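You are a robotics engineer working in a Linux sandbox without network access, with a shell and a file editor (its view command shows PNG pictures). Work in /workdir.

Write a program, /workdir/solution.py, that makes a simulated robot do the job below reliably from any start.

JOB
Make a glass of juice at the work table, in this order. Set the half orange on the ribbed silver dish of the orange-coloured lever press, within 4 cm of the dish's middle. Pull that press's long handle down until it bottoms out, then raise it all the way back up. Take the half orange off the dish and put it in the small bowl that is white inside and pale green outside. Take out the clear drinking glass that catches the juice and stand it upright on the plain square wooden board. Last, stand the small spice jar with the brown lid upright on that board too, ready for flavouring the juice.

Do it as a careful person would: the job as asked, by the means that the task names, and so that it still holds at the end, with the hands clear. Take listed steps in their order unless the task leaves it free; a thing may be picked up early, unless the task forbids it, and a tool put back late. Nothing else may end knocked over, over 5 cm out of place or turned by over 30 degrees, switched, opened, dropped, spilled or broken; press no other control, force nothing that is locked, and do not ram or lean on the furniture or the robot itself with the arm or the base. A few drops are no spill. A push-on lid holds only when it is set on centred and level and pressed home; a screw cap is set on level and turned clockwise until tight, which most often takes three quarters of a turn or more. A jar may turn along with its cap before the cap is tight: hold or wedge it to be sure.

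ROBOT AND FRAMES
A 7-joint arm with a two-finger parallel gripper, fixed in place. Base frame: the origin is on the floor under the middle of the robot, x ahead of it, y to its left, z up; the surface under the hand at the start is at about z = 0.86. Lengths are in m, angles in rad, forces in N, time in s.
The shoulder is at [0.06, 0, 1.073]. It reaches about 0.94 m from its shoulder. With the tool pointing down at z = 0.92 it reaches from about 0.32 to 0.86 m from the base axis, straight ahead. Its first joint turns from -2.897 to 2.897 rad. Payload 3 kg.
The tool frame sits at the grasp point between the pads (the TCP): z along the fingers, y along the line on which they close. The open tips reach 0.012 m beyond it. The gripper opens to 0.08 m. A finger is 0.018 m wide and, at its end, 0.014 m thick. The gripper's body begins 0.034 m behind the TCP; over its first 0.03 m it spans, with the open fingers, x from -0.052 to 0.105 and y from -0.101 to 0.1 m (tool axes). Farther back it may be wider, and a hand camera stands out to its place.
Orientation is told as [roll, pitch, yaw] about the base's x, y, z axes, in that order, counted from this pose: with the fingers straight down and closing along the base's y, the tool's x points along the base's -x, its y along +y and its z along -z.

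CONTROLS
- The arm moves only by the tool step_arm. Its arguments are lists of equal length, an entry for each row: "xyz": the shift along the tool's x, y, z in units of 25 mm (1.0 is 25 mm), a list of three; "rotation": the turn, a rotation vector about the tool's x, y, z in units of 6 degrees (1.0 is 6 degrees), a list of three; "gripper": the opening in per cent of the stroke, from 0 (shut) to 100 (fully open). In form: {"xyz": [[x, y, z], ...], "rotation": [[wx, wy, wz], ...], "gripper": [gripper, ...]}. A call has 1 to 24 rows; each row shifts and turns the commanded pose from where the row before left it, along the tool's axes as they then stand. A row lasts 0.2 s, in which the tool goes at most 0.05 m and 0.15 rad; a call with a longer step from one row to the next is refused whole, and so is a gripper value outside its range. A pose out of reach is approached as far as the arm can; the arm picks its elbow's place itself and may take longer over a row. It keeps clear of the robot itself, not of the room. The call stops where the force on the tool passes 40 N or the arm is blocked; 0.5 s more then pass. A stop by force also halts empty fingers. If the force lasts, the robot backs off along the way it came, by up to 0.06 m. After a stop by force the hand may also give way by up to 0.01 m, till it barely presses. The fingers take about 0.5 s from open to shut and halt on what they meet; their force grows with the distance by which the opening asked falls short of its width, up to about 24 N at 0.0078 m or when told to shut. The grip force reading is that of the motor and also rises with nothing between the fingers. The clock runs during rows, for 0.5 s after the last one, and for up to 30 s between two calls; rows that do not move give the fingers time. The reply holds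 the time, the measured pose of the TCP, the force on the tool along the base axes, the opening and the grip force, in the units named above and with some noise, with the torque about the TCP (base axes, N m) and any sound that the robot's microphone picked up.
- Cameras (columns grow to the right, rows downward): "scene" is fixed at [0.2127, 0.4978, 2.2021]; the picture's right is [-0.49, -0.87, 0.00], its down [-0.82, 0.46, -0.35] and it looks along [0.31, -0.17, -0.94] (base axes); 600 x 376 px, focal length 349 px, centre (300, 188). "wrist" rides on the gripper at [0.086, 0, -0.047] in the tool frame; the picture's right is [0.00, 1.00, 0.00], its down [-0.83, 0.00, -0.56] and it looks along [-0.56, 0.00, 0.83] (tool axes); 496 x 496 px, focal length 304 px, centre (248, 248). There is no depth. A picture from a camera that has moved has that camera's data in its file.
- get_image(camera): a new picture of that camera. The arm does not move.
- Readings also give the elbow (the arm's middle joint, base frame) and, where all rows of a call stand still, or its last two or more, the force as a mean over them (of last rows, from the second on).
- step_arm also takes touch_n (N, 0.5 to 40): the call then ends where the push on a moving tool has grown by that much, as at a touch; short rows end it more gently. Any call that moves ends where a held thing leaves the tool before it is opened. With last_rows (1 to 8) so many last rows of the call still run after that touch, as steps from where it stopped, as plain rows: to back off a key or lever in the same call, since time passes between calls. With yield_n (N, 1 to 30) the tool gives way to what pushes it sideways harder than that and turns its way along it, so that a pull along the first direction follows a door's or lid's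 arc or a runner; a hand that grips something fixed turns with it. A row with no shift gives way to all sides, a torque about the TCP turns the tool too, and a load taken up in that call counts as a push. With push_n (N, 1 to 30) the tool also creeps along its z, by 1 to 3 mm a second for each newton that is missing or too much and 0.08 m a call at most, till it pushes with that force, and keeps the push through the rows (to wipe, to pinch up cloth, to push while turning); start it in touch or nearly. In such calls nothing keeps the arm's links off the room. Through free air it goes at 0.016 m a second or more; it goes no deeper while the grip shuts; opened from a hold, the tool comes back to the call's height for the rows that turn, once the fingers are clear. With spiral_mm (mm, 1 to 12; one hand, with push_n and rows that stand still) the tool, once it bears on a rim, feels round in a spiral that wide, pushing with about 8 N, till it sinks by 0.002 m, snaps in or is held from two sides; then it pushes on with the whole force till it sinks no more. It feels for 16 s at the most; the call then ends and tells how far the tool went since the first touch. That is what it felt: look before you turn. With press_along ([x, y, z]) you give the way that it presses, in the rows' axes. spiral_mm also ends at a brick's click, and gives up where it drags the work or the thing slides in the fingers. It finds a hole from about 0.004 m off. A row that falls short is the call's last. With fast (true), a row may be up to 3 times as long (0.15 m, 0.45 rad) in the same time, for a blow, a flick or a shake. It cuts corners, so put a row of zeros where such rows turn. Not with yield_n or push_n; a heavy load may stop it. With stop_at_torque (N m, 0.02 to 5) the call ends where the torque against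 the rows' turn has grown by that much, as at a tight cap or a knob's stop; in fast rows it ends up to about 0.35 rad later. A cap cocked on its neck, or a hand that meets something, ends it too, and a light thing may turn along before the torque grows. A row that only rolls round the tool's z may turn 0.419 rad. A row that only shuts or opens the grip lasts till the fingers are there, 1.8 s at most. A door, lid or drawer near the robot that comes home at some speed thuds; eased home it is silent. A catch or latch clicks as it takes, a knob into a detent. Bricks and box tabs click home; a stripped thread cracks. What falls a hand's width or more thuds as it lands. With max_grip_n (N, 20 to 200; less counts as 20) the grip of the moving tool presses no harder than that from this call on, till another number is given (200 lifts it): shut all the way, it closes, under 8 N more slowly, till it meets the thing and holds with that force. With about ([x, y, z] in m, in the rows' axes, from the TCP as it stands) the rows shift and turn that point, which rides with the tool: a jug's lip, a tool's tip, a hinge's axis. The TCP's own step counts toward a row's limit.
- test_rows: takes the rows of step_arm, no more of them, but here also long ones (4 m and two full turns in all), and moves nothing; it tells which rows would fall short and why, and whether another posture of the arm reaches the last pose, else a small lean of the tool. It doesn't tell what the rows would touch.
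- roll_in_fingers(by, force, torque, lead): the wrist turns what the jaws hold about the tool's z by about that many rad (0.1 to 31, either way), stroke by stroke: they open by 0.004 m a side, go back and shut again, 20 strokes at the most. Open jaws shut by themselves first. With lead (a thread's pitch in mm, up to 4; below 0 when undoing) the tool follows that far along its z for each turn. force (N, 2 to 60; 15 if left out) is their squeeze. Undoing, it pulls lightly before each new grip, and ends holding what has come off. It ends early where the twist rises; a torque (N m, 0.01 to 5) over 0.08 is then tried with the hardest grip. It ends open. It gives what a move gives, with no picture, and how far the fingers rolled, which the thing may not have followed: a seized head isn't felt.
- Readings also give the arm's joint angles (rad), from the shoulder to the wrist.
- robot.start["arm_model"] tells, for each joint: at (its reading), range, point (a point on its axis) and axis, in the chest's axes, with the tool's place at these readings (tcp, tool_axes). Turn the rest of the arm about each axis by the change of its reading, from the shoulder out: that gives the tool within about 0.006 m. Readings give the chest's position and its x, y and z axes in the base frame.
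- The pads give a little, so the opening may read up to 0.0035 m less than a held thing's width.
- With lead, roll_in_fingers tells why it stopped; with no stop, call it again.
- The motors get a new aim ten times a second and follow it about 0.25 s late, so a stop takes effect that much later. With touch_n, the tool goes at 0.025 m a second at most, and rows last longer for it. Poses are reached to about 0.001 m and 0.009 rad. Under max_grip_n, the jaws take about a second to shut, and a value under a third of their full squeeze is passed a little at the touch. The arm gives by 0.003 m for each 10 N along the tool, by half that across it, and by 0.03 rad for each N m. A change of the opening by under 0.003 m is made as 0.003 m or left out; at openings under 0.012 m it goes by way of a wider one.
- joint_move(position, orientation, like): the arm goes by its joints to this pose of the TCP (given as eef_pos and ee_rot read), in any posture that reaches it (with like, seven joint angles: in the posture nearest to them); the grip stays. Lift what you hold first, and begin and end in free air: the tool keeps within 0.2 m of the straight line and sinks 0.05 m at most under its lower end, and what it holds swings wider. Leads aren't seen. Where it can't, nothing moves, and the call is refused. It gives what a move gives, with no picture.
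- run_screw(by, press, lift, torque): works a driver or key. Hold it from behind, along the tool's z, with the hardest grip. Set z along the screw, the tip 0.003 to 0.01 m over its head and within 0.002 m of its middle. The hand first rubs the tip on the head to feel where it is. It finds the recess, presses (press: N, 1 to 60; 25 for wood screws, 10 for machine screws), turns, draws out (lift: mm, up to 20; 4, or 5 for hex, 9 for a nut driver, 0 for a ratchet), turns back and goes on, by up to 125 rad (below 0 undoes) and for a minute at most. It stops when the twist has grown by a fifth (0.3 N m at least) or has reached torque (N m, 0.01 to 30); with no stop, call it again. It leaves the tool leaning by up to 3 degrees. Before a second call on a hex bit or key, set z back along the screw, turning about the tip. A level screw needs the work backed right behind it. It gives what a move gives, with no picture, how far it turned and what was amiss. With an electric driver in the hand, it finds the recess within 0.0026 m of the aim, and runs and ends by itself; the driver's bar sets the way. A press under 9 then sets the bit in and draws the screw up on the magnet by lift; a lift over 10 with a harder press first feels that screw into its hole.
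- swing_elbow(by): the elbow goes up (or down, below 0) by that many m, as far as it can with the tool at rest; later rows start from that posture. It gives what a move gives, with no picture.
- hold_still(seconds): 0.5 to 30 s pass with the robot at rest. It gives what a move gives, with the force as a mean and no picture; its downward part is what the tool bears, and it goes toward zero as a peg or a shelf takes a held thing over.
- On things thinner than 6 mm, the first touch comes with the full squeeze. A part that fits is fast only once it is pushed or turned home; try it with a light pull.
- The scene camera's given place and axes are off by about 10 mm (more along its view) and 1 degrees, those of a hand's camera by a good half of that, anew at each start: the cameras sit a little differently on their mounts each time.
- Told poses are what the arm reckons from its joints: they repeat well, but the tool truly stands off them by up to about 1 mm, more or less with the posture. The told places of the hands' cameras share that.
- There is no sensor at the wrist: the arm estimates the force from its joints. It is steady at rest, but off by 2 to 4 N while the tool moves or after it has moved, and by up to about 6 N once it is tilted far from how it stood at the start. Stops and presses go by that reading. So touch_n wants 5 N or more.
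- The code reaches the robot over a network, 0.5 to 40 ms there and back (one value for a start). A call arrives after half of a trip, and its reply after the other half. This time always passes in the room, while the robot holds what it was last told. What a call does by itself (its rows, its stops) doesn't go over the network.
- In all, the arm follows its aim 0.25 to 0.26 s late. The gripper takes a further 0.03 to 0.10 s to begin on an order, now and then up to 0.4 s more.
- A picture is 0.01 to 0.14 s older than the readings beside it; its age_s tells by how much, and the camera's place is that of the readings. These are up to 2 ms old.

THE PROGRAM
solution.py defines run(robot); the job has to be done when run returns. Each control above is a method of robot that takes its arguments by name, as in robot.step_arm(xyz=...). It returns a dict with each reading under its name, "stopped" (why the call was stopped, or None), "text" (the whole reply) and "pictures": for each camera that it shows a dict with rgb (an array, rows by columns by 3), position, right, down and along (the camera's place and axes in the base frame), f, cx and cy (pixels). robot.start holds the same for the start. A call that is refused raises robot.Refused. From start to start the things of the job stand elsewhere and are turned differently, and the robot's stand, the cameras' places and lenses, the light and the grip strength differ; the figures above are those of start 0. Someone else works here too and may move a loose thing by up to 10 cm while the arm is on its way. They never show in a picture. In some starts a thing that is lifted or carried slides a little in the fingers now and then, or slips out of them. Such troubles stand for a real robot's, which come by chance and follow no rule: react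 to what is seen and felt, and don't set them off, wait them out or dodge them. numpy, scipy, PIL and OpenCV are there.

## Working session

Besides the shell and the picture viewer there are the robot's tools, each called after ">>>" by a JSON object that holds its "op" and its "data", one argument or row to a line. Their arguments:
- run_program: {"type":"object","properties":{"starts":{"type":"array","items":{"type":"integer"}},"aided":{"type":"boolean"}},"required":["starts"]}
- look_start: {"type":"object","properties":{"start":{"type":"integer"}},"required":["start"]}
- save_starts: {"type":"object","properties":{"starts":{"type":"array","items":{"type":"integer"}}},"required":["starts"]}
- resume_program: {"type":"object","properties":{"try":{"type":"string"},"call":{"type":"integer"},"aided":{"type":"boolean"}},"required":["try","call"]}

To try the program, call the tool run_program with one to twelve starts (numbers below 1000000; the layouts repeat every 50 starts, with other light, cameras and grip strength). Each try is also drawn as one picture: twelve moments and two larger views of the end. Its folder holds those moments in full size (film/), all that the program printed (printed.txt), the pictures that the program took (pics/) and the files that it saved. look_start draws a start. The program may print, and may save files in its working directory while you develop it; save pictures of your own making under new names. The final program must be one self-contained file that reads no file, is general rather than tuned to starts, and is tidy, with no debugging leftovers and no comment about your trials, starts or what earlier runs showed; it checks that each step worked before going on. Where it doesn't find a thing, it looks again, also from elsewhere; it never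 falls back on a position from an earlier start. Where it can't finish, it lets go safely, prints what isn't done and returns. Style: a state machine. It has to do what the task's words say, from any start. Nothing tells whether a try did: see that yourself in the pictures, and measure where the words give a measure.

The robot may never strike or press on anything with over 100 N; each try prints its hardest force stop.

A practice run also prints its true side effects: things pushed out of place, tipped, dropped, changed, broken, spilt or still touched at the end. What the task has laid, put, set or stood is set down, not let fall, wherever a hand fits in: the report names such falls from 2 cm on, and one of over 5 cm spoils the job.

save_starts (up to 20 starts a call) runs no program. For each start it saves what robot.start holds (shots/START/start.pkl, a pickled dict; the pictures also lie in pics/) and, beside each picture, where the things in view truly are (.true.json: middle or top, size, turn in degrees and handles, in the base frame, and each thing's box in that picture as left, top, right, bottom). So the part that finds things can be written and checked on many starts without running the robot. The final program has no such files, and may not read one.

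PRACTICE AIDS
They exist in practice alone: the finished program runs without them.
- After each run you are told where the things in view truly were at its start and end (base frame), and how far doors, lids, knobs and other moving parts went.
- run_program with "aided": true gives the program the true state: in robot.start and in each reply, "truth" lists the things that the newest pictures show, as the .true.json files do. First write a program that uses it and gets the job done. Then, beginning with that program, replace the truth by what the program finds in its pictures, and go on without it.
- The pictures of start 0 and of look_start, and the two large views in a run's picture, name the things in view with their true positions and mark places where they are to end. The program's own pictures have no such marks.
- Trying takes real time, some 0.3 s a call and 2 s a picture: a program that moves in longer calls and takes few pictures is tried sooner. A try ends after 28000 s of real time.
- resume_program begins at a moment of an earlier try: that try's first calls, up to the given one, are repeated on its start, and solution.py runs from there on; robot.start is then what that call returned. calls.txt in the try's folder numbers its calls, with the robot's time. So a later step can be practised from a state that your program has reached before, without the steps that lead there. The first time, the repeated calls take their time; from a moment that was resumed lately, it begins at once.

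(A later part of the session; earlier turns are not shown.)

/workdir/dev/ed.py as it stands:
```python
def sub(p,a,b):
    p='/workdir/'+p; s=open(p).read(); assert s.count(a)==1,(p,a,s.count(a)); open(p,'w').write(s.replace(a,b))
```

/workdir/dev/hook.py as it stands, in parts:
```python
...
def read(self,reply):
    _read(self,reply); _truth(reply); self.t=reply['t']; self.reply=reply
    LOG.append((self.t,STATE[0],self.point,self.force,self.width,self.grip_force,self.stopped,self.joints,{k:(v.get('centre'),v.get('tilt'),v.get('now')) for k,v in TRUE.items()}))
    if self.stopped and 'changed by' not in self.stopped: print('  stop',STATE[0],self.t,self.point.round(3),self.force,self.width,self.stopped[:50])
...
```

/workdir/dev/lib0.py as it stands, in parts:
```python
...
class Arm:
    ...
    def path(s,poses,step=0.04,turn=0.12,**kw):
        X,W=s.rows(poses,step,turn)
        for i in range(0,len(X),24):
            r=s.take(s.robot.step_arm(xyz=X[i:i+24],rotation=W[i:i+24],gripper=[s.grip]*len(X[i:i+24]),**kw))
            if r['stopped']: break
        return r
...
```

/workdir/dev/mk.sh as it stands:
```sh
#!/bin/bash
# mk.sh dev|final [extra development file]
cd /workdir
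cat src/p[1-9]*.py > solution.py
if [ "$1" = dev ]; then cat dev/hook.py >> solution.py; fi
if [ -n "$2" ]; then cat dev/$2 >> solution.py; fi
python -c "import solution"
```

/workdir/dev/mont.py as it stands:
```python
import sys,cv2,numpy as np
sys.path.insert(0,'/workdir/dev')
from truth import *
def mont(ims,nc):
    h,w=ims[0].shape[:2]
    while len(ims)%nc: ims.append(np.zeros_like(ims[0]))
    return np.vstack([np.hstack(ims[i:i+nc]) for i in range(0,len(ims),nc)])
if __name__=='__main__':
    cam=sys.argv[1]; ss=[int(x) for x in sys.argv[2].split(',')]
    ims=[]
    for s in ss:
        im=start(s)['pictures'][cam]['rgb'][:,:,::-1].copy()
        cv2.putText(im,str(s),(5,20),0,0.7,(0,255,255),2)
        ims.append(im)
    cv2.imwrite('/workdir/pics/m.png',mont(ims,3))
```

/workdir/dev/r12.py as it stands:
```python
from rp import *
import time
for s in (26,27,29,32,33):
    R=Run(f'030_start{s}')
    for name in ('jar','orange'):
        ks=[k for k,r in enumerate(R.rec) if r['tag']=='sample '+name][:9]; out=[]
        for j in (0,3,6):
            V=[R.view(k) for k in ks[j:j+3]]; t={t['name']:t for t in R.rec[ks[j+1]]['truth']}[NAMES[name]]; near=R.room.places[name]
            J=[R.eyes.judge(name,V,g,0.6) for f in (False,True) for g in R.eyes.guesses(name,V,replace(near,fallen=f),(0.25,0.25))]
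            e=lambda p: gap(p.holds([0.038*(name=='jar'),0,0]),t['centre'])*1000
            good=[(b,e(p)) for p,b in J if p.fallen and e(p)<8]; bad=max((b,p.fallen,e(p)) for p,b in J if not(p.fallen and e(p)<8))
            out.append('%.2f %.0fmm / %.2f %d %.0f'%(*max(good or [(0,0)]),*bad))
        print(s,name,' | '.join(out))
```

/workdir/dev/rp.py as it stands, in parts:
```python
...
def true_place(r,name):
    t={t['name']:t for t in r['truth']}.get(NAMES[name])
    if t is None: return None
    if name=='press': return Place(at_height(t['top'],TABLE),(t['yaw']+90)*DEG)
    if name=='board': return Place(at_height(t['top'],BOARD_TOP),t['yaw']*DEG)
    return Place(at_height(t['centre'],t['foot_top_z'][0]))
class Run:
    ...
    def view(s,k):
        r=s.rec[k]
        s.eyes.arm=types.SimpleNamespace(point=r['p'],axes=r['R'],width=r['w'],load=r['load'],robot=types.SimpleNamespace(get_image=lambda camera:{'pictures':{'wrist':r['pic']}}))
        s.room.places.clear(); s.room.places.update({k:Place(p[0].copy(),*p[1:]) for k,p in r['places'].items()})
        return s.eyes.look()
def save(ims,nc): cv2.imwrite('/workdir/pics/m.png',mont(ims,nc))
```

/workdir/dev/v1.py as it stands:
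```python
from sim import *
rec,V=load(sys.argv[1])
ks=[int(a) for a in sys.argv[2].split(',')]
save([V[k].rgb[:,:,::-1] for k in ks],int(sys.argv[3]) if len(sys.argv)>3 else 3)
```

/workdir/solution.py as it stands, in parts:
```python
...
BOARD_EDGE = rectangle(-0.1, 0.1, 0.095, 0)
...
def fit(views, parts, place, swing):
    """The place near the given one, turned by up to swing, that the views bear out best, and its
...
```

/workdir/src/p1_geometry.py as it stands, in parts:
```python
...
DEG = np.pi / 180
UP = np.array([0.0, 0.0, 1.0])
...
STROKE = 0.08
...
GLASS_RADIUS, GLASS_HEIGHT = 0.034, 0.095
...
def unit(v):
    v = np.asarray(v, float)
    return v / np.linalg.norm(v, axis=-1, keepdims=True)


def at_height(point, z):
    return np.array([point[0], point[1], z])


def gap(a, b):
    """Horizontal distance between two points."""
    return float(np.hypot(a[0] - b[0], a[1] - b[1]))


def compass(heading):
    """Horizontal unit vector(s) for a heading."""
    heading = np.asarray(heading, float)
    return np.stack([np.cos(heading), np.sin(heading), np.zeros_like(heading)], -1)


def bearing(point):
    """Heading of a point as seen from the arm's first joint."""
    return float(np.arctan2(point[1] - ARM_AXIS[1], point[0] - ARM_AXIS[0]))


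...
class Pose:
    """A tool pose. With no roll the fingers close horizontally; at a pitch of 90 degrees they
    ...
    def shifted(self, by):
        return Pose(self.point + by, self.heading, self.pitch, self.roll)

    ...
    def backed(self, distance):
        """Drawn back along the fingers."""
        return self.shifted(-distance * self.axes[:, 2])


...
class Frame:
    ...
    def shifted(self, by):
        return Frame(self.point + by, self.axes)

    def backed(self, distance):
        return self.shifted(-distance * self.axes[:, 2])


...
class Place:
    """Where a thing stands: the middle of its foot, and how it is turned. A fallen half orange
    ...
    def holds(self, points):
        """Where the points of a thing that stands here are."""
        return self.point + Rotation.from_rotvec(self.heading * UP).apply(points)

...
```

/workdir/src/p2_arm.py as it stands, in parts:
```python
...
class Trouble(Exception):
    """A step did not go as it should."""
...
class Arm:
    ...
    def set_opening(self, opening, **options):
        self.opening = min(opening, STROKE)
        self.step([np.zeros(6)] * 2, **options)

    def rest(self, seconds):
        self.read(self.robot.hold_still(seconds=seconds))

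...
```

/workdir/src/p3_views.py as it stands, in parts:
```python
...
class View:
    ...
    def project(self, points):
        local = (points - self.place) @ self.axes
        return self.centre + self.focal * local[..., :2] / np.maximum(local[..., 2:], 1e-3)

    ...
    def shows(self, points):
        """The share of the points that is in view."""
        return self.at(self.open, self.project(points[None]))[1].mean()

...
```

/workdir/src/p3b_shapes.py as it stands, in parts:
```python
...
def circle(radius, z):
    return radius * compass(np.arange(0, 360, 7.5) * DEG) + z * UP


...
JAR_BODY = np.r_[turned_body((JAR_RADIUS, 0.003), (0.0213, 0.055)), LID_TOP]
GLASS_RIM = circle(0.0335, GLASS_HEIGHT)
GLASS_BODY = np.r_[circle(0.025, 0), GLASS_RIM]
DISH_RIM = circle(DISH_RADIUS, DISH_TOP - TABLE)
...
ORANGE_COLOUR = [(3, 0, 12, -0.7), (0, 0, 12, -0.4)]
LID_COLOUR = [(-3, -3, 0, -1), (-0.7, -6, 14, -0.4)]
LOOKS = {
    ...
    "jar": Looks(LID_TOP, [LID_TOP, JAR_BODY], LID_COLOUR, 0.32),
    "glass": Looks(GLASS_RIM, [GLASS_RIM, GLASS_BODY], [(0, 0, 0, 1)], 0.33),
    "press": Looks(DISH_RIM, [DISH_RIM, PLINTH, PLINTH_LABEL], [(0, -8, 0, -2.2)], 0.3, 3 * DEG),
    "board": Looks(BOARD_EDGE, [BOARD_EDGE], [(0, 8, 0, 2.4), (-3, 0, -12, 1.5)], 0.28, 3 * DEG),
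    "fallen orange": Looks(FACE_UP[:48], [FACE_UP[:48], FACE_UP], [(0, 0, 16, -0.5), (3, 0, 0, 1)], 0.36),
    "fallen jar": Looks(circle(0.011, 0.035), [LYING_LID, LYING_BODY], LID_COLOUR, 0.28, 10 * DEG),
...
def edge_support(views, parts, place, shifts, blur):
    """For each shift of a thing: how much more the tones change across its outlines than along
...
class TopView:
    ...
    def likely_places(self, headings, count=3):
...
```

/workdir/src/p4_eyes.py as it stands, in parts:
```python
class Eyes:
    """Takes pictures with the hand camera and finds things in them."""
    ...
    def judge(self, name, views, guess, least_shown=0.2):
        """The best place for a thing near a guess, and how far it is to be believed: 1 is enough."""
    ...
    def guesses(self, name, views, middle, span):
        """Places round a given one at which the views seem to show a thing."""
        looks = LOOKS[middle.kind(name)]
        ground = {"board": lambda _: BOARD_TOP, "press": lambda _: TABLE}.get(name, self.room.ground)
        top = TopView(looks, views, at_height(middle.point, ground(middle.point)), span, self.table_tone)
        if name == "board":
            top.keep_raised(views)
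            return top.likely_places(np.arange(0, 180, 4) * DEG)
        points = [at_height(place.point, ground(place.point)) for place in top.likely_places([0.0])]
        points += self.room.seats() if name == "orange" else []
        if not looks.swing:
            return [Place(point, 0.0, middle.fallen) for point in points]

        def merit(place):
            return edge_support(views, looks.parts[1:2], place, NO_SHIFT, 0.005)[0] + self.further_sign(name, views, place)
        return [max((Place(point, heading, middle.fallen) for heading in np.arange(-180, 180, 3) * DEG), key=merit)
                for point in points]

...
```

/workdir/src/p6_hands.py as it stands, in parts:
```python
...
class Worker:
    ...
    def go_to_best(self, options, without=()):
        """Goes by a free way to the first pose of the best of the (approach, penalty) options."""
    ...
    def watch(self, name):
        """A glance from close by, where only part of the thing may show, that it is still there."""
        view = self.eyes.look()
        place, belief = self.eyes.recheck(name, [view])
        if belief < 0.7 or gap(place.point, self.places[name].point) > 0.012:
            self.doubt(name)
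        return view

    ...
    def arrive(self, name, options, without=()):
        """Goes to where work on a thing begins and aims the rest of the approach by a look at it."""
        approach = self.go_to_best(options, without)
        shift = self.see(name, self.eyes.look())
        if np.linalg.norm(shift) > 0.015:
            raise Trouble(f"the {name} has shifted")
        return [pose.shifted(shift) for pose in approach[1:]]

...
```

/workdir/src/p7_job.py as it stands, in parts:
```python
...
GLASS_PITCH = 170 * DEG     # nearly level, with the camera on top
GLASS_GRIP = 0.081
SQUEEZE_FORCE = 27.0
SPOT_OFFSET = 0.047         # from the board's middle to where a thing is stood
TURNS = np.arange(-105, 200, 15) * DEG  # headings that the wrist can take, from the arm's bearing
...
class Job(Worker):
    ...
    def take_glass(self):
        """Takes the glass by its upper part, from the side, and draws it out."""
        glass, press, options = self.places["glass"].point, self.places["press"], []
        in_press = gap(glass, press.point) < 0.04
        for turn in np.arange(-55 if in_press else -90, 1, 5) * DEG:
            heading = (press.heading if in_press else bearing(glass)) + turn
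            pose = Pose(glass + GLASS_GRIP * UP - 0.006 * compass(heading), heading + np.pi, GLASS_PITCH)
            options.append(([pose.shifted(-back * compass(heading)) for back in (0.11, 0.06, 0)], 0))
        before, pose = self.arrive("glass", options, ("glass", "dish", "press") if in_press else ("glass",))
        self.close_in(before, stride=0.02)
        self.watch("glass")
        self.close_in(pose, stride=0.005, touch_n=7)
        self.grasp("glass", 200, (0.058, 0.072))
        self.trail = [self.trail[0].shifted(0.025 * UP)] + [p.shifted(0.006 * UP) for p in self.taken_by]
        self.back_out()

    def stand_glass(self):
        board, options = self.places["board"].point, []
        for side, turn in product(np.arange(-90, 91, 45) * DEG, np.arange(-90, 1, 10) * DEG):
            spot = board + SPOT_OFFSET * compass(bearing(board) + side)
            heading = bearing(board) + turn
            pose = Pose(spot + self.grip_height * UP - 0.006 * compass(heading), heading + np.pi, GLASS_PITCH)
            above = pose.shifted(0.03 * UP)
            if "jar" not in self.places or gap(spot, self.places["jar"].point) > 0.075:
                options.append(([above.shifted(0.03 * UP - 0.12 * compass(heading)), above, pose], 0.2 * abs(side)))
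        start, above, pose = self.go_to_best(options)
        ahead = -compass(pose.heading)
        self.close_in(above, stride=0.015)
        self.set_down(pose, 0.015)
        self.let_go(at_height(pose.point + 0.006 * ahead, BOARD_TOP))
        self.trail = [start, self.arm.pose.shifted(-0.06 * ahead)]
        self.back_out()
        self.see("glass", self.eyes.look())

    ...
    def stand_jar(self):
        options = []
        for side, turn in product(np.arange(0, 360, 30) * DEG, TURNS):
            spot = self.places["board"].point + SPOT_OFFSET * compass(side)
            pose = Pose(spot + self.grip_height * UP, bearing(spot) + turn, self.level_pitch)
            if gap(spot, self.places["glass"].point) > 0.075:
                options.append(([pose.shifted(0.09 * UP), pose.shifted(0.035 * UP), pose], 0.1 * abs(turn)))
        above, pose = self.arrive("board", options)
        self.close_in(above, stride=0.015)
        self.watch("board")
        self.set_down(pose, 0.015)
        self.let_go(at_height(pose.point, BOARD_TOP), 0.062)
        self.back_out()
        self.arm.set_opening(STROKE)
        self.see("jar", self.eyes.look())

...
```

```bash
cd /workdir/dev; cat > r17.py <<'E'
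from rp import *
def load(d):
    R=Run(d); views=[R.view(i) for i in range(15)]
    for v,P in zip(views[1::3],pickle.load(open(f'st_{d}.pkl','rb'))): v.points=P.astype(float)
    R.room.places.clear(); R.room.places['press']=true_place(R.rec[14],'press'); return R,views
if __name__=='__main__':
    R,views=load('030_start26'); t=true_place(R.rec[14],'board'); print(t,[round(v.shows(t.holds(BOARD_EDGE)),2) for v in views])
    ims=[views[k].rgb[:,:,::-1].copy() for k in (1,4)]
    G=R.eyes.guesses('board',views,Place(Eyes.TABLE_MIDDLE),Eyes.TABLE_SPAN)
    for g,c in zip(G+[t],((255,0,0),(0,255,0),(0,0,255),(255,255,255))):
        for ls in (0.2,0.6):
            p,b=R.eyes.judge('board',views,g,ls); print(g.point.round(3),round(g.heading/DEG),p.point.round(3),round(p.heading/DEG),round(b,2))
        for im,k in zip(ims,(1,4)):
            for q in views[k].project(p.holds(BOARD_EDGE)): cv2.circle(im,tuple(np.int32(q)),3,c,-1)
    save(ims,2)
    for d in ('029_start8','029_start10','029_start12','028_start30','030_start27'):
        R,views=load(d); t=true_place(R.rec[14],'orange')
        J=[R.eyes.judge('orange',views,g,0.6) for g in R.eyes.guesses('orange',views,Place(Eyes.TABLE_MIDDLE,0,True),Eyes.TABLE_SPAN)]
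        print(d,t.point.round(2),[(p.point.round(2).tolist(),round(b,2)) for p,b in J if b>0.9])
E
python r17.py
```

```text
Place(point=array([0.365, 0.67 , 0.872]), heading=-0.03490658503988659, fallen=False) [np.float64(1.0), np.float64(1.0), np.float64(1.0), np.float64(0.5), np.float64(0.25), np.float64(0.5), np.float64(0.0), np.float64(0.0), np.float64(0.0), np.float64(0.0), np.float64(0.0), np.float64(0.0), np.float64(0.0), np.float64(0.0), np.float64(0.0)]
[0.365 0.663 0.872] 88 [0.364 0.676 0.872] 88 1.23
[0.365 0.663 0.872] 88 [0.346 0.667 0.872] 90 1.2
[0.362 0.705 0.872] 176 [0.367 0.687 0.872] 176 0.79
[0.362 0.705 0.872] 176 [0.351 0.733 0.872] 181 0.85
[0.59  0.603 0.872] 0 [0.6   0.599 0.872] 1 0.78
[0.59  0.603 0.872] 0 [0.6   0.599 0.872] 1 0.78
[0.365 0.67  0.872] -2 [0.365 0.67  0.872] -2 1.72
[0.365 0.67  0.872] -2 [0.366 0.67  0.872] -2 1.58
029_start8 [0.3  0.18 0.86] [([0.3, 0.19, 0.86], np.float64(1.07))]
029_start10 [0.34 0.11 0.86] [([0.34, 0.12, 0.86], np.float64(1.22))]
029_start12 [0.35 0.31 0.86] [([0.35, 0.32, 0.86], np.float64(1.23))]
028_start30 [ 0.35 -0.29  0.86] [([0.35, -0.29, 0.86], np.float64(1.1))]
030_start27 [0.43 0.12 0.86] [([0.43, 0.13, 0.86], np.float64(1.24))]
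```

View /workdir/pics/m.png

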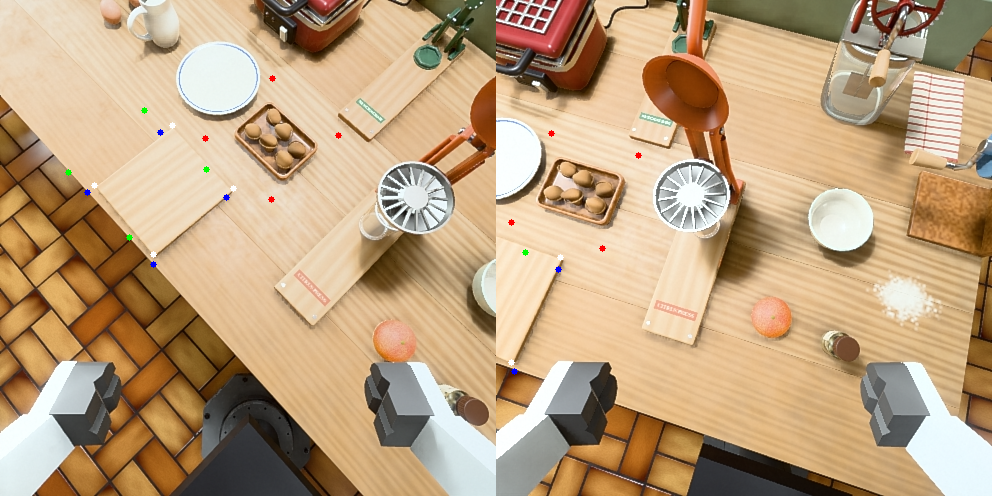

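```bash
cd /workdir/dev; python - <<'E'
from ed import sub
sub('src/p4_eyes.py',"""            return top.likely_places(np.arange(0, 180, 4) * DEG)
""","""            return [replace(place, heading=place.heading + turn)  # it is not quite square
                    for place in top.likely_places(np.arange(0, 180, 4) * DEG) for turn in (0, np.pi / 2)]
""")
sub('src/p3b_shapes.py',"""[(0, 0, 16, -0.5), (3, 0, 0, 1)], 0.36)""","""FLESH_COLOUR, 0.36)""")
sub('src/p3b_shapes.py',"""LID_COLOUR = ""","""FLESH_COLOUR = [(0, 0, 16, -0.5), (0, 0, -12, 2.4), (3, 0, 0, 1)]
LID_COLOUR = """)
E
python r12.py | grep orange; python r16.py ../runs/028_start30 ../runs/029_start1[026] ../runs/030_start2[67]
cat > fault_full.py <<'E'

# ---- whole job with things tipped over once (development only)
FAULTS={'load_press':('orange',165,0.935),'stand_jar':('jar',140,0.945),'fill_bowl':('orange',165,0.935)}
def _fault(state):
    f=getattr(Job,state)
    def g(self):
        if state in FAULTS:
            name,pitch,z=FAULTS.pop(state); base=BASE.setdefault(name,self.taken_by[-1].point); rng=np.random.default_rng(int(abs(base[0])*1e5))
            self.go_to_best([([p,p],rng.uniform(0,0.6)) for t in TURNS for p in [Pose(at_height(base,z),bearing(base)+t,pitch*DEG)]])
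            self.arm.set_opening(STROKE); self.arm.rest(1); self.trail=[self.arm.pose.backed(0.08).shifted(0.05*UP)]
            raise Trouble('injected')
        return f(self)
    g.__name__=state; setattr(Job,state,g)
BASE={}
for _s in list(FAULTS): _fault(_s)
E
bash mk.sh dev fault_full.py
```

```text
26 orange 1.23 2mm / 0.63 0 285 | 1.21 2mm / 0.55 0 1 | 1.10 1mm / 0.55 0 6
27 orange 1.63 2mm / 0.81 0 3 | 1.60 1mm / 0.79 0 1 | 1.56 0mm / 0.83 0 7
29 orange 1.38 1mm / 0.82 0 12 | 1.50 1mm / 0.75 0 1 | 1.47 1mm / 0.76 0 5
32 orange 1.41 3mm / 0.79 0 12 | 1.42 1mm / 0.74 0 2 | 1.40 0mm / 0.70 0 2
33 orange 1.55 1mm / 0.86 1 14 | 1.50 1mm / 0.81 0 21 | 1.61 1mm / 0.82 0 2
press pos [1.8  1.85 1.86] err 3.0 neg [0.42 0.46 0.46] margin 1.38 t 2.9
board pos [1.37 1.51 1.58] err 3.0 neg [1.19 1.2  1.51] margin 0.21 t 7.9
bowl pos [1.73 1.82 1.83] err 2.0 neg [0.52 0.53 0.53] margin 1.2 t 1.3
orange pos [1.54 1.57 1.63] err 2.0 neg [1.1  1.15 1.17] margin 0.39 t 2.6
jar pos [1.29 1.35 1.43] err 3.0 neg [0.61 0.82 0.94] margin 0.53 t 4.2
```

>>> {"op": "run_program", "data": {
  "starts": [26,32],
  "aided": true
}}

```text
start 26: the program ran to its end; ended at 467 s after 239 calls; force stops 0; side effects: none; picture: runs/031_start26/film.png
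truly, at the start (base frame, m): orange half middle [0.475, 0.159, 0.878], turned -19.0 degrees; citrus press dish top [0.605, 0.33, 1.029], turned -90.0 degrees; citrus press lever middle [0.726, 0.33, 1.212], turned to -0.0 degrees (shut 0.0, open 106.0); muesli bowl middle [0.675, 0.092, 0.89], turned -128.0 degrees; juice glass middle [0.605, 0.33, 0.924], turned 90.0 degrees; fruit board top [0.365, 0.67, 0.871], turned -2.0 degrees; spice jar middle [0.463, 0.04, 0.903], turned 109.0 degrees
truly, at the end (base frame, m): orange half middle [0.675, 0.092, 0.885], turned 142.0 degrees; citrus press dish top [0.605, 0.33, 1.029], turned -90.0 degrees; citrus press lever middle [0.726, 0.33, 1.212], turned to -0.0 degrees (shut 0.0, open 106.0); muesli bowl middle [0.675, 0.093, 0.89], turned -128.0 degrees; juice glass middle [0.388, 0.718, 0.92], turned 176.0 degrees; fruit board top [0.365, 0.67, 0.871], turned -2.0 degrees; spice jar middle [0.322, 0.642, 0.915], turned 83.0 degrees; lid middle [0.322, 0.642, 0.954], turned 83.0 degrees; fruit board middle [0.365, 0.67, 0.866], turned -2.0 degrees; walnut middle [0.583, 0.595, 0.88], turned 91.0 degrees; walnut middle [0.578, 0.634, 0.88], turned 90.0 degrees; walnut middle [0.578, 0.546, 0.881], turned 90.0 degrees
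truly, parts that move: citrus press lever turns from 0 (shut) to 106 (open) degrees: -0 at the start, -0 to 96.8 on the way, -0 at the end; oat flaker crank turns from 0 (shut) to 360 (open) degrees: 0 at the start, 0 to 0 on the way, 0 at the end; churn crank turns from 0 (shut) to 360 (open) degrees: -0 at the start, -0 to -0 on the way, -0 at the end; nutcracker lever turns from 0 (shut) to 106 (open) degrees: -0 at the start, -0 to -0 on the way, -0 at the end; churn paddle turns from 0 (shut) to 360 (open) degrees: -0 at the start, -0 to -0 on the way, -0 at the end
load_press: injected
   19 search find orange 1.12 4 fallen
   23 squeeze lever  2 0
fill_bowl: injected
   29 search find orange 1.12 2 fallen
   31 take_orange watch orange 0.48 62
take_orange: the orange is not where it was
   34 search find orange 1.14 2 fallen
stand_jar: injected
   47 search find jar 1.56 42 fallen
   48 take_jar see jar 1.42 40
   50 stand_jar see board 0.31 1
stand_jar: the board is not where it was
   53 search find board 1.69 5 
   54 stand_jar see board 0.24 8
   55 stand_jar watch board 0.6 6

start 32: the program ran to its end; ended at 510 s after 274 calls; force stops 0; side effects: none; picture: runs/031_start32/film.png
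truly, at the start (base frame, m): orange half middle [0.363, -0.291, 0.878], turned -38.0 degrees; citrus press dish top [0.59, -0.265, 1.029], turned -135.0 degrees; citrus press lever middle [0.676, -0.351, 1.212], turned to -0.0 degrees (shut 0.0, open 106.0); muesli bowl middle [0.496, -0.376, 0.89], turned 42.0 degrees; juice glass middle [0.59, -0.265, 0.924], turned 45.0 degrees; fruit board top [0.583, 0.105, 0.871], turned 126.0 degrees; spice jar middle [0.251, -0.168, 0.903], turned -145.0 degrees
truly, at the end (base frame, m): orange half middle [0.497, -0.376, 0.885], turned -10.0 degrees; citrus press dish top [0.592, -0.265, 1.029], turned -136.0 degrees; citrus press lever middle [0.677, -0.352, 1.212], turned to -0.0 degrees (shut 0.0, open 106.0); muesli bowl middle [0.496, -0.377, 0.89], turned 43.0 degrees; juice glass middle [0.631, 0.119, 0.92], turned 81.0 degrees; fruit board top [0.583, 0.105, 0.871], turned 126.0 degrees; spice jar middle [0.54, 0.112, 0.915], turned 118.0 degrees; lid middle [0.54, 0.112, 0.954], turned 118.0 degrees; fruit board middle [0.583, 0.105, 0.866], turned 126.0 degrees; walnut middle [0.724, -0.094, 0.881], turned 45.0 degrees; walnut middle [0.762, -0.063, 0.88], turned 46.0 degrees; walnut middle [0.786, -0.031, 0.88], turned 45.0 degrees; walnut middle [0.748, -0.12, 0.877], turned 53.0 degrees; walnut middle [0.787, -0.094, 0.881], turned 45.0 degrees; nut tray middle [0.771, -0.078, 0.87], turned 45.0 degrees; walnut middle [0.82, -0.073, 0.878], turned 35.0 degrees
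truly, parts that move: citrus press lever turns from 0 (shut) to 106 (open) degrees: -0 at the start, -0 to 96.4 on the way, -0 at the end; oat flaker crank turns from 0 (shut) to 360 (open) degrees: 0 at the start, 0 to 0 on the way, 0 at the end; churn crank turns from 0 (shut) to 360 (open) degrees: -0 at the start, -0 to -0 on the way, -0 at the end; nutcracker lever turns from 0 (shut) to 106 (open) degrees: -0 at the start, -0 to -0 on the way, -0 at the end; churn paddle turns from 0 (shut) to 360 (open) degrees: -0 at the start, -0 to -0 on the way, -0 at the end
load_press: injected
   19 search find orange 0.0 -1 
   22 search find orange 1.32 3 fallen
   23 take_orange see orange 1.02 5
fill_bowl: injected
   32 search find orange 1.32 4 fallen
  stop take_glass 303.2 [ 0.587 -0.19   0.964] [ 4.5  1.7 -3.9] 0.0 stopped in row 6: the held thing left the tool; th
take_glass: the glass has left the fingers
   42 search find glass 0.0 -1 
   45 search find glass 1.11 124 
   46 take_glass see glass 0.58 138
take_glass: the glass is not where it was
   49 search find glass 1.47 2 
stand_jar: injected
   57 search find jar 1.49 40 fallen
   58 take_jar see jar 1.7 40
   60 stand_jar see board 0.0 20
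stand_jar: the board is not where it was
   63 search find board 1.05 5 
   64 stand_jar see board 0.82 22
   65 stand_jar watch board 0.74 12
   66 stand_jar see jar 0.98 4
stand_jar: the jar is not where it was
   69 search find jar 1.49 1
```

View /workdir/runs/031_start32/film.png

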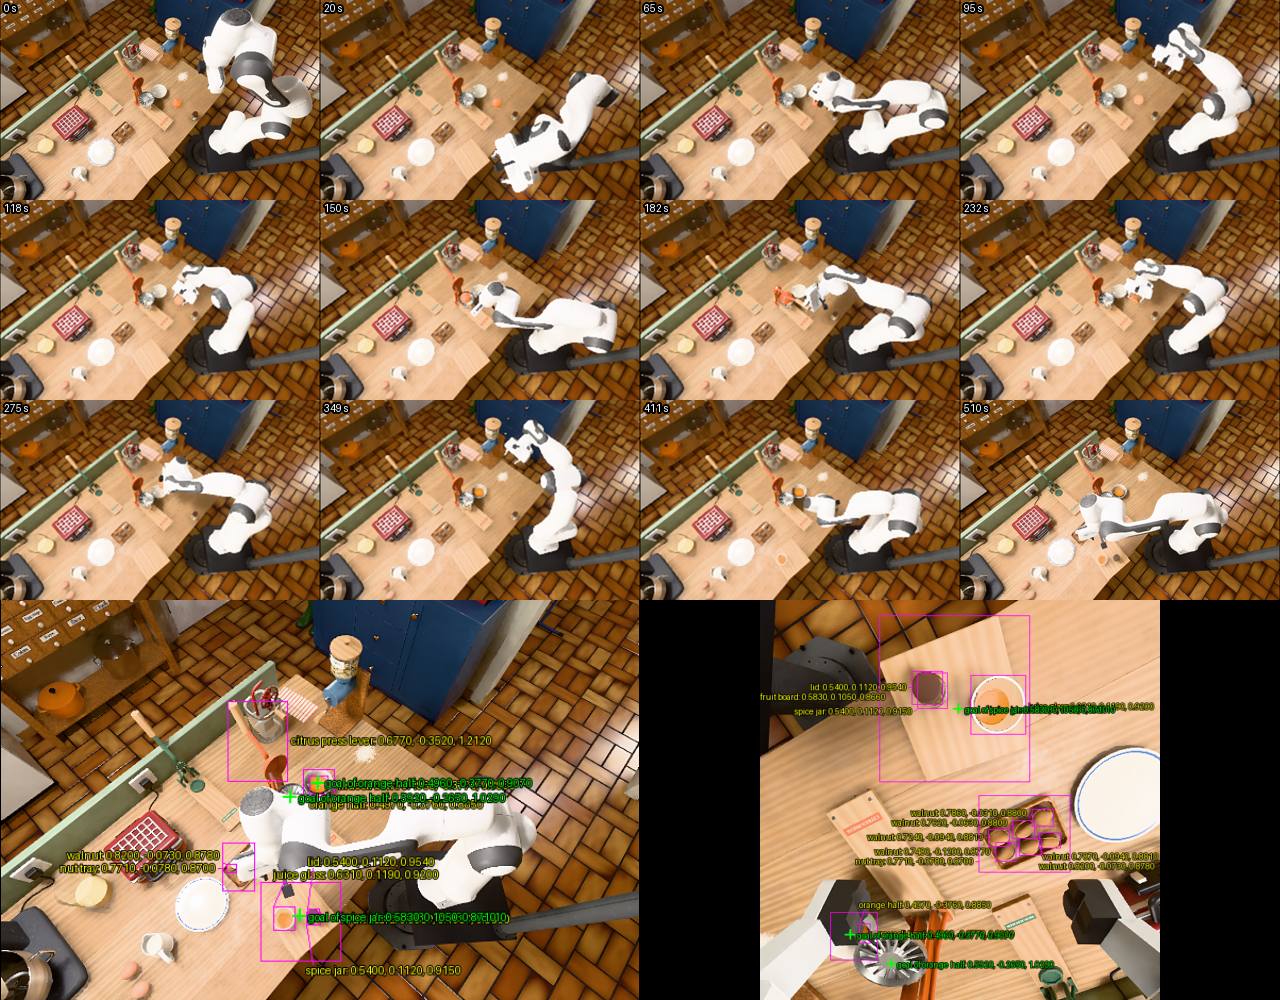

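```bash
cd /workdir/dev; python - <<'E'
import pickle,sys,numpy as np
sys.path.insert(0,'/workdir')
for d in ('031_start26','031_start32'):
    L=pickle.load(open(f'../runs/{d}/log.pkl','rb'))[0]; print(d)
    for t,st,p,f,w,g,stop,q,tr in L:
        if st=='load_press' and p[0]>0.5 and p[2]<1.15: print(round(t,1),p.round(3),f,round(w,4),tr['orange half'][:2],(stop or '')[:30])
        if d[-2:]=='32' and 296<t<308: print(round(t,1),st,p.round(3),f,round(w,4),tr['juice glass'][:2],(stop or '')[:30])
E
python v1.py 031_start32 41,44,46,48 4
```

```text
031_start26
125.9 [0.607 0.33  1.086] [-2.2 -0.3  0.4] 0.0694 ([0.622, 0.331, 1.096], 50) 
126.8 [0.606 0.331 1.077] [-1.1  0.9  0. ] 0.0694 ([0.62, 0.331, 1.088], 50) 
131.2 [0.608 0.33  1.056] [-1.   0.5  2.2] 0.0694 ([0.622, 0.33, 1.067], 48) 
132.1 [0.608 0.33  1.056] [-1.   1.   1.1] 0.0799 ([0.611, 0.329, 1.047], 0) 
031_start32
133.1 [ 0.508 -0.178  1.097] [ 3.3  0.3 -5.5] 0.0686 ([0.516, -0.186, 1.109], 33) 
135.7 [ 0.592 -0.265  1.086] [ 2.3  1.1 -5.2] 0.0686 ([0.6, -0.272, 1.099], 33) 
136.6 [ 0.593 -0.264  1.078] [ 1.9  0.4 -4.8] 0.0686 ([0.601, -0.271, 1.091], 33) 
141.9 [ 0.59  -0.263  1.058] [ 1.9  1.5 -4.6] 0.0686 ([0.598, -0.271, 1.07], 35) 
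143.2 [ 0.59  -0.263  1.058] [ 1.9  1.6 -3.9] 0.0796 ([0.593, -0.27, 1.047], 0) 
144.3 [ 0.59  -0.263  1.068] [ 3.   0.4 -3.9] 0.0796 ([0.593, -0.27, 1.047], 0) 
296.8 take_glass [ 0.588 -0.194  0.957] [ 4.4  1.5 -4.7] 0.08 ([0.592, -0.265, 0.924], 0) 
300.1 take_glass [ 0.591 -0.254  0.957] [ 4.2  1.7 -3.7] 0.08 ([0.592, -0.265, 0.924], 0) 
301.8 take_glass [ 0.592 -0.254  0.957] [ 4.4  1.4 -3.5] 0.0659 ([0.592, -0.265, 0.924], 0) 
303.2 take_glass [ 0.587 -0.19   0.964] [ 4.5  1.7 -3.9] 0.0 ([0.592, -0.255, 0.924], 0) stopped in row 6: the held thi
304.6 recover [ 0.587 -0.19   0.964] [ 4.   2.3 -3.6] 0.08 ([0.592, -0.255, 0.924], 0) 
306.5 recover [ 0.584 -0.148  0.982] [ 2.9  1.6 -3.4] 0.08 ([0.592, -0.255, 0.924], 0) 
307.5 recover [ 0.585 -0.148  0.982] [ 2.9  1.6 -3.4] 0.08 ([0.592, -0.255, 0.924], 0) 
```

```bash
cd /workdir/dev; cat > r18.py <<'E'
from rp import *
for d in sys.argv[1:]:
    d=d.split('/')[-1]; R=Run(d); out=[]
    for k,st,who,name,b,e in R.NOTES:
        if st=='take_glass' and name=='glass' and who in('see','watch'):
            v=R.view(k); t=true_place(R.rec[k],'glass'); a=unit(at_height(R.rec[k]['R'][:,2],0)); p,b=R.eyes.judge('glass',[v],R.room.places['glass'])
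            if who=='see': out.append('press %.0f'%((R.room.places['press'].point-t.point)@a*1000))
            out.append('%s %.1f/%.1f'%(who,(p.point-t.point)@a*1000,(p.point-t.point)@np.cross(UP,a)*1000))
    G=[l for l in R.LOG if l[1] in('take_glass','stand_glass') and l[5]>5 and 0.03<l[4]<0.074]
    if G: print(d[4:],*out,'| depth %.1f'%((np.array(G[0][8]['juice glass'][0])-G[0][2])@a*1000),'w',G[0][4],G[-1][4],'end %.1f %.1f'%(gap(G[-1][8]['juice glass'][0],G[-1][2])*1000,(G[-1][2][2]-G[-1][8]['juice glass'][0][2])*1000))
E
python r18.py ../runs/028_* ../runs/029_* ../runs/031_*
```

```text
start30 press 0 see 0.0/0.5 watch -2.5/0.2 | depth 5.6 w 0.0662 0.0662 end 5.8 33.4
start41 press 1 see -4.3/-1.1 watch -3.4/-0.5 | depth 10.3 w 0.066 0.0593 end 24.5 39.1
start5 press 2 see -5.1/-0.3 watch -3.6/-0.4 | depth 10.4 w 0.0659 0.0659 end 11.4 32.8
start7 press 1 see -2.5/-1.5 watch -2.5/-1.5 | depth 8.5 w 0.0648 0.0648 end 8.3 32.4
start10 press 2 see -2.4/0.8 watch -2.4/0.8 | depth 9.4 w 0.0639 0.0639 end 9.5 33.7
start11 press -1 see -3.8/-1.1 watch -2.3/-0.9 | depth 10.0 w 0.0639 0.0639 end 10.3 32.4
start12 press 2 see -3.7/0.6 watch -2.2/-0.1 | depth 10.7 w 0.0646 0.0646 end 10.0 32.4
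start15 press 1 see -3.9/0.1 watch -3.0/0.5 | depth 10.6 w 0.0638 0.0638 end 11.3 33.3
start16 press -1 see -6.6/0.3 watch -4.6/0.1 | depth 13.1 w 0.0639 0.0637 end 12.8 34.1
start19 press 1 see -4.5/-0.4 watch -3.3/-0.1 | depth 11.1 w 0.0658 0.0658 end 11.0 33.3
start21 press 2 see -3.6/0.3 watch -3.2/0.6 | depth 10.8 w 0.0656 0.0655 end 10.7 32.3
start23 press -2 see -6.9/0.1 watch -5.4/-0.1 | depth 12.3 w 0.0659 0.0645 end 13.2 33.4
start25 press 2 see -4.6/0.7 watch -3.1/-0.2 | depth 9.5 w 0.0659 0.0659 end 9.5 32.2
start8 press 1 see -5.0/-0.4 watch -3.8/-0.1 | depth 10.6 w 0.0664 0.0664 end 10.4 34.3
start26 press -1 see -4.4/-0.4 watch -3.5/-0.5 | depth 9.6 w 0.0664 0.0662 end 9.5 33.5
start32 press 1 see -5.8/0.9 watch -4.4/0.3 press 9 see 74.9/-115.7 press 11 see -5.6/0.7 watch -4.1/-0.4 | depth 11.5 w 0.0659 0.0632 end 12.8 30.4
```

```bash
cd /workdir/dev; cat > r19.py <<'E'
from rp import *
S=[]
for d in sys.argv[1:]:
    d=d.split('/')[-1]; R=Run(d)
    for k,st,who,name,b,e in R.NOTES:
        if name=='glass' and who in('see','watch') and b>1:
            v=R.view(k); S.append((v,true_place(R.rec[k],'glass'),unit(at_height(R.rec[k]['R'][:,2],0)),st+who))
print([t for t in R.rec[0]['truth'] if t['name']=='juice glass'])
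def parts(x): rim=circle(x[0],x[1]); return [rim,np.r_[circle(x[2],0),rim]]
for x in ([0.0335,0.095,0.025],[0.0345,0.095,0.025],[0.0345,0.095,0.027],[0.0335,0.0935,0.025],[0.0345,0.0935,0.026],[0.0345,0.0965,0.026],[0.0355,0.095,0.026]):
    res={}
    for v,t,a,tag in S:
        p,s=fit([v],parts(x),t,0); res.setdefault(tag,[]).append(((p.point-t.point)@a*1000,s))
    print(x,' | '.join('%s %.1f±%.1f s%.2f'%(k[:3]+k[-3:],np.mean(v,0)[0],np.std(v,0)[0],np.mean(v,0)[1]) for k,v in res.items()))
E
python r19.py ../runs/028_* ../runs/029_* ../runs/031_start26
```

```text
[{'name': 'juice glass', 'centre': [0.605, 0.33, 0.924], 'size': [0.068, 0.065, 0.095], 'yaw': 90.0, 'tilt': 0, 'foot_top_z': [0.876, 0.971]}]
[0.0335, 0.095, 0.025] taksee -4.3±1.2 s0.59 | taktch -3.3±0.8 s0.50 | stasee -2.5±1.1 s0.56 | finsee -0.5±0.0 s0.61
[0.0345, 0.095, 0.025] taksee -3.6±1.1 s0.54 | taktch -2.4±0.9 s0.40 | stasee -2.4±1.0 s0.53 | finsee -0.5±0.0 s0.59
[0.0345, 0.095, 0.027] taksee -3.3±1.0 s0.53 | taktch -2.0±0.9 s0.40 | stasee -1.7±0.9 s0.51 | finsee -1.2±0.0 s0.60
[0.0335, 0.0935, 0.025] taksee -0.9±2.4 s0.58 | taktch -2.0±0.8 s0.51 | stasee -0.8±1.6 s0.55 | finsee -0.3±0.0 s0.60
[0.0345, 0.0935, 0.026] taksee -1.4±1.1 s0.60 | taktch -1.3±0.9 s0.47 | stasee -0.8±1.1 s0.55 | finsee -0.5±0.0 s0.60
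[0.0345, 0.0965, 0.026] taksee -6.0±1.2 s0.46 | taktch -3.8±1.1 s0.35 | stasee -3.4±1.0 s0.47 | finsee -1.6±0.0 s0.59
[0.0355, 0.095, 0.026] taksee -3.2±1.1 s0.46 | taktch -1.4±1.4 s0.33 | stasee -1.7±1.1 s0.41 | finsee -1.8±0.0 s0.48
```

```bash
cd /workdir/dev; python - <<'E'
import re
s=open('r19.py').read(); s=s[:s.index('print([t for')]
s+='''
def parts(x): rim=circle(x[0],x[1]); return [rim,np.r_[circle(x[2],x[3]),circle(x[4],x[5]),rim]]
sh=0.00075*np.array(list(product(range(-2,3),range(-2,3),[0])))
def score(x): return np.mean([edge_support([v],parts(x),t,sh,0.001).max() for v,t,a,tag in S])
x=np.array([0.034,0.0935,0.026,0.0,0.034,0.09]); best=score(x)
for it in range(4):
    for i in range(len(x)):
        for d in (-0.002,0.002,-0.001,0.001,-0.0005,0.0005):
            y=x.copy(); y[i]+=d; s=score(y)
            if s>best: best,x=s,y
print(best,x)
for P in (parts(x),[circle(x[0],x[1]),np.r_[circle(x[2],x[3]),circle(x[0],x[1])]]):
    res={}
    for v,t,a,tag in S:
        p,s=fit([v],P,t,0); res.setdefault(tag,[]).append(((p.point-t.point)@a*1000,s))
    print(' | '.join('%s %.1f±%.1f s%.2f'%(k[:3]+k[-3:],np.mean(v,0)[0],np.std(v,0)[0],np.mean(v,0)[1]) for k,v in res.items()))
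'''
open('r20.py','w').write(s)
E
python r20.py ../runs/028_* ../runs/029_* ../runs/031_start26
```

```text
0.5597850717118777 [0.034  0.093  0.027  0.0005 0.032  0.09  ]
taksee -0.8±1.1 s0.61 | taktch -1.1±0.9 s0.52 | stasee -0.2±1.1 s0.57 | finsee -0.1±0.0 s0.63
taksee -0.8±1.1 s0.61 | taktch -1.1±0.9 s0.52 | stasee -0.2±1.1 s0.57 | finsee -0.1±0.0 s0.63
```

```bash
cd /workdir/dev; python - <<'E'
from ed import sub
sub('src/p3b_shapes.py',"""GLASS_RIM = circle(0.0335, GLASS_HEIGHT)
GLASS_BODY = np.r_[circle(0.025, 0), GLASS_RIM]""","""GLASS_RIM = circle(GLASS_RADIUS, 0.093)
GLASS_BODY = np.r_[circle(0.027, 0), GLASS_RIM]""")
sub('src/p3b_shapes.py',"[(0, 0, 0, 1)], 0.33)","[(0, 0, 0, 1)], 0.39)")
p='src/p7_job.py'
sub(p,"GLASS_GRIP = 0.081\n","GLASS_GRIP = 0.081\nGLASS_AHEAD = 0.004         # of the grip, so that the rim is clear of the palm\n")
s=open('/workdir/'+p).read(); s=s.replace("- 0.006 * compass(heading)","- GLASS_AHEAD * compass(heading)").replace("pose.point + 0.006 * ahead","pose.point + GLASS_AHEAD * ahead"); open('/workdir/'+p,'w').write(s)
sub(p,'''        above, pose = self.arrive("board", options)
''','''        _, above, pose = self.go_to_best(options)
''')
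E
cat > l4.py <<'E'
import pickle,sys,numpy as np
sys.path.insert(0,'/workdir')
seen=set()
for d in sys.argv[1:]:
    try: L=pickle.load(open(d+'/log.pkl','rb'))[0]
    except Exception as e: continue
    st0=d.split('start')[-1]
    if not(len(L) and len(L[0])==9): continue
    seen.add(st0); last={}
    for t,st,p,f,w,g,stop,q,tr in L:
        for k in ('orange half','juice glass','spice jar','muesli bowl','fruit board'):
            if k in tr and tr[k][0]:
                c=np.array(tr[k][0])
                if k in last:
                    c0,p0,g0=last[k]
                    if np.linalg.norm(c-c0)>0.015 and g<5 and g0<5 or k in('muesli bowl','fruit board') and np.linalg.norm(c-c0)>0.015:
                        if np.linalg.norm(p0-c0)>0.05 and st not in('search','recover'): print(d.split('/')[-1],k,st,round(t),'by',round(np.linalg.norm(c-c0),3),'hand',round(np.linalg.norm(p0-c0),2),round(np.linalg.norm(p-c0),2))
                last[k]=(c,p,g)
print(len(seen))
E
python l4.py ../runs/0[12]* ../runs/031*
```

```text
021_start1 juice glass take_glass 171 by 0.019 hand 0.12 0.08
021_start1 juice glass take_glass 173 by 0.021 hand 0.1 0.08
021_start17 juice glass take_glass 182 by 0.027 hand 0.12 0.08
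026_start30 orange half take_orange 45 by 0.079 hand 0.08 0.04
026_start5 orange half take_orange 47 by 0.097 hand 0.08 0.04
029_start16 orange half take_orange 58 by 0.059 hand 0.45 0.08
029_start23 orange half take_orange 90 by 0.077 hand 0.22 0.08
031_start26 orange half take_orange 254 by 0.068 hand 0.1 0.06
32
```

```bash
cd /workdir/dev; python - <<'E'
from ed import sub
p='src/p7_job.py'
sub(p,'''        ahead = -compass(pose.heading)
''','''        ahead = -compass(pose.heading)
        self.watch("board")
''')
E
bash mk.sh dev
```

```text
(no output)
```

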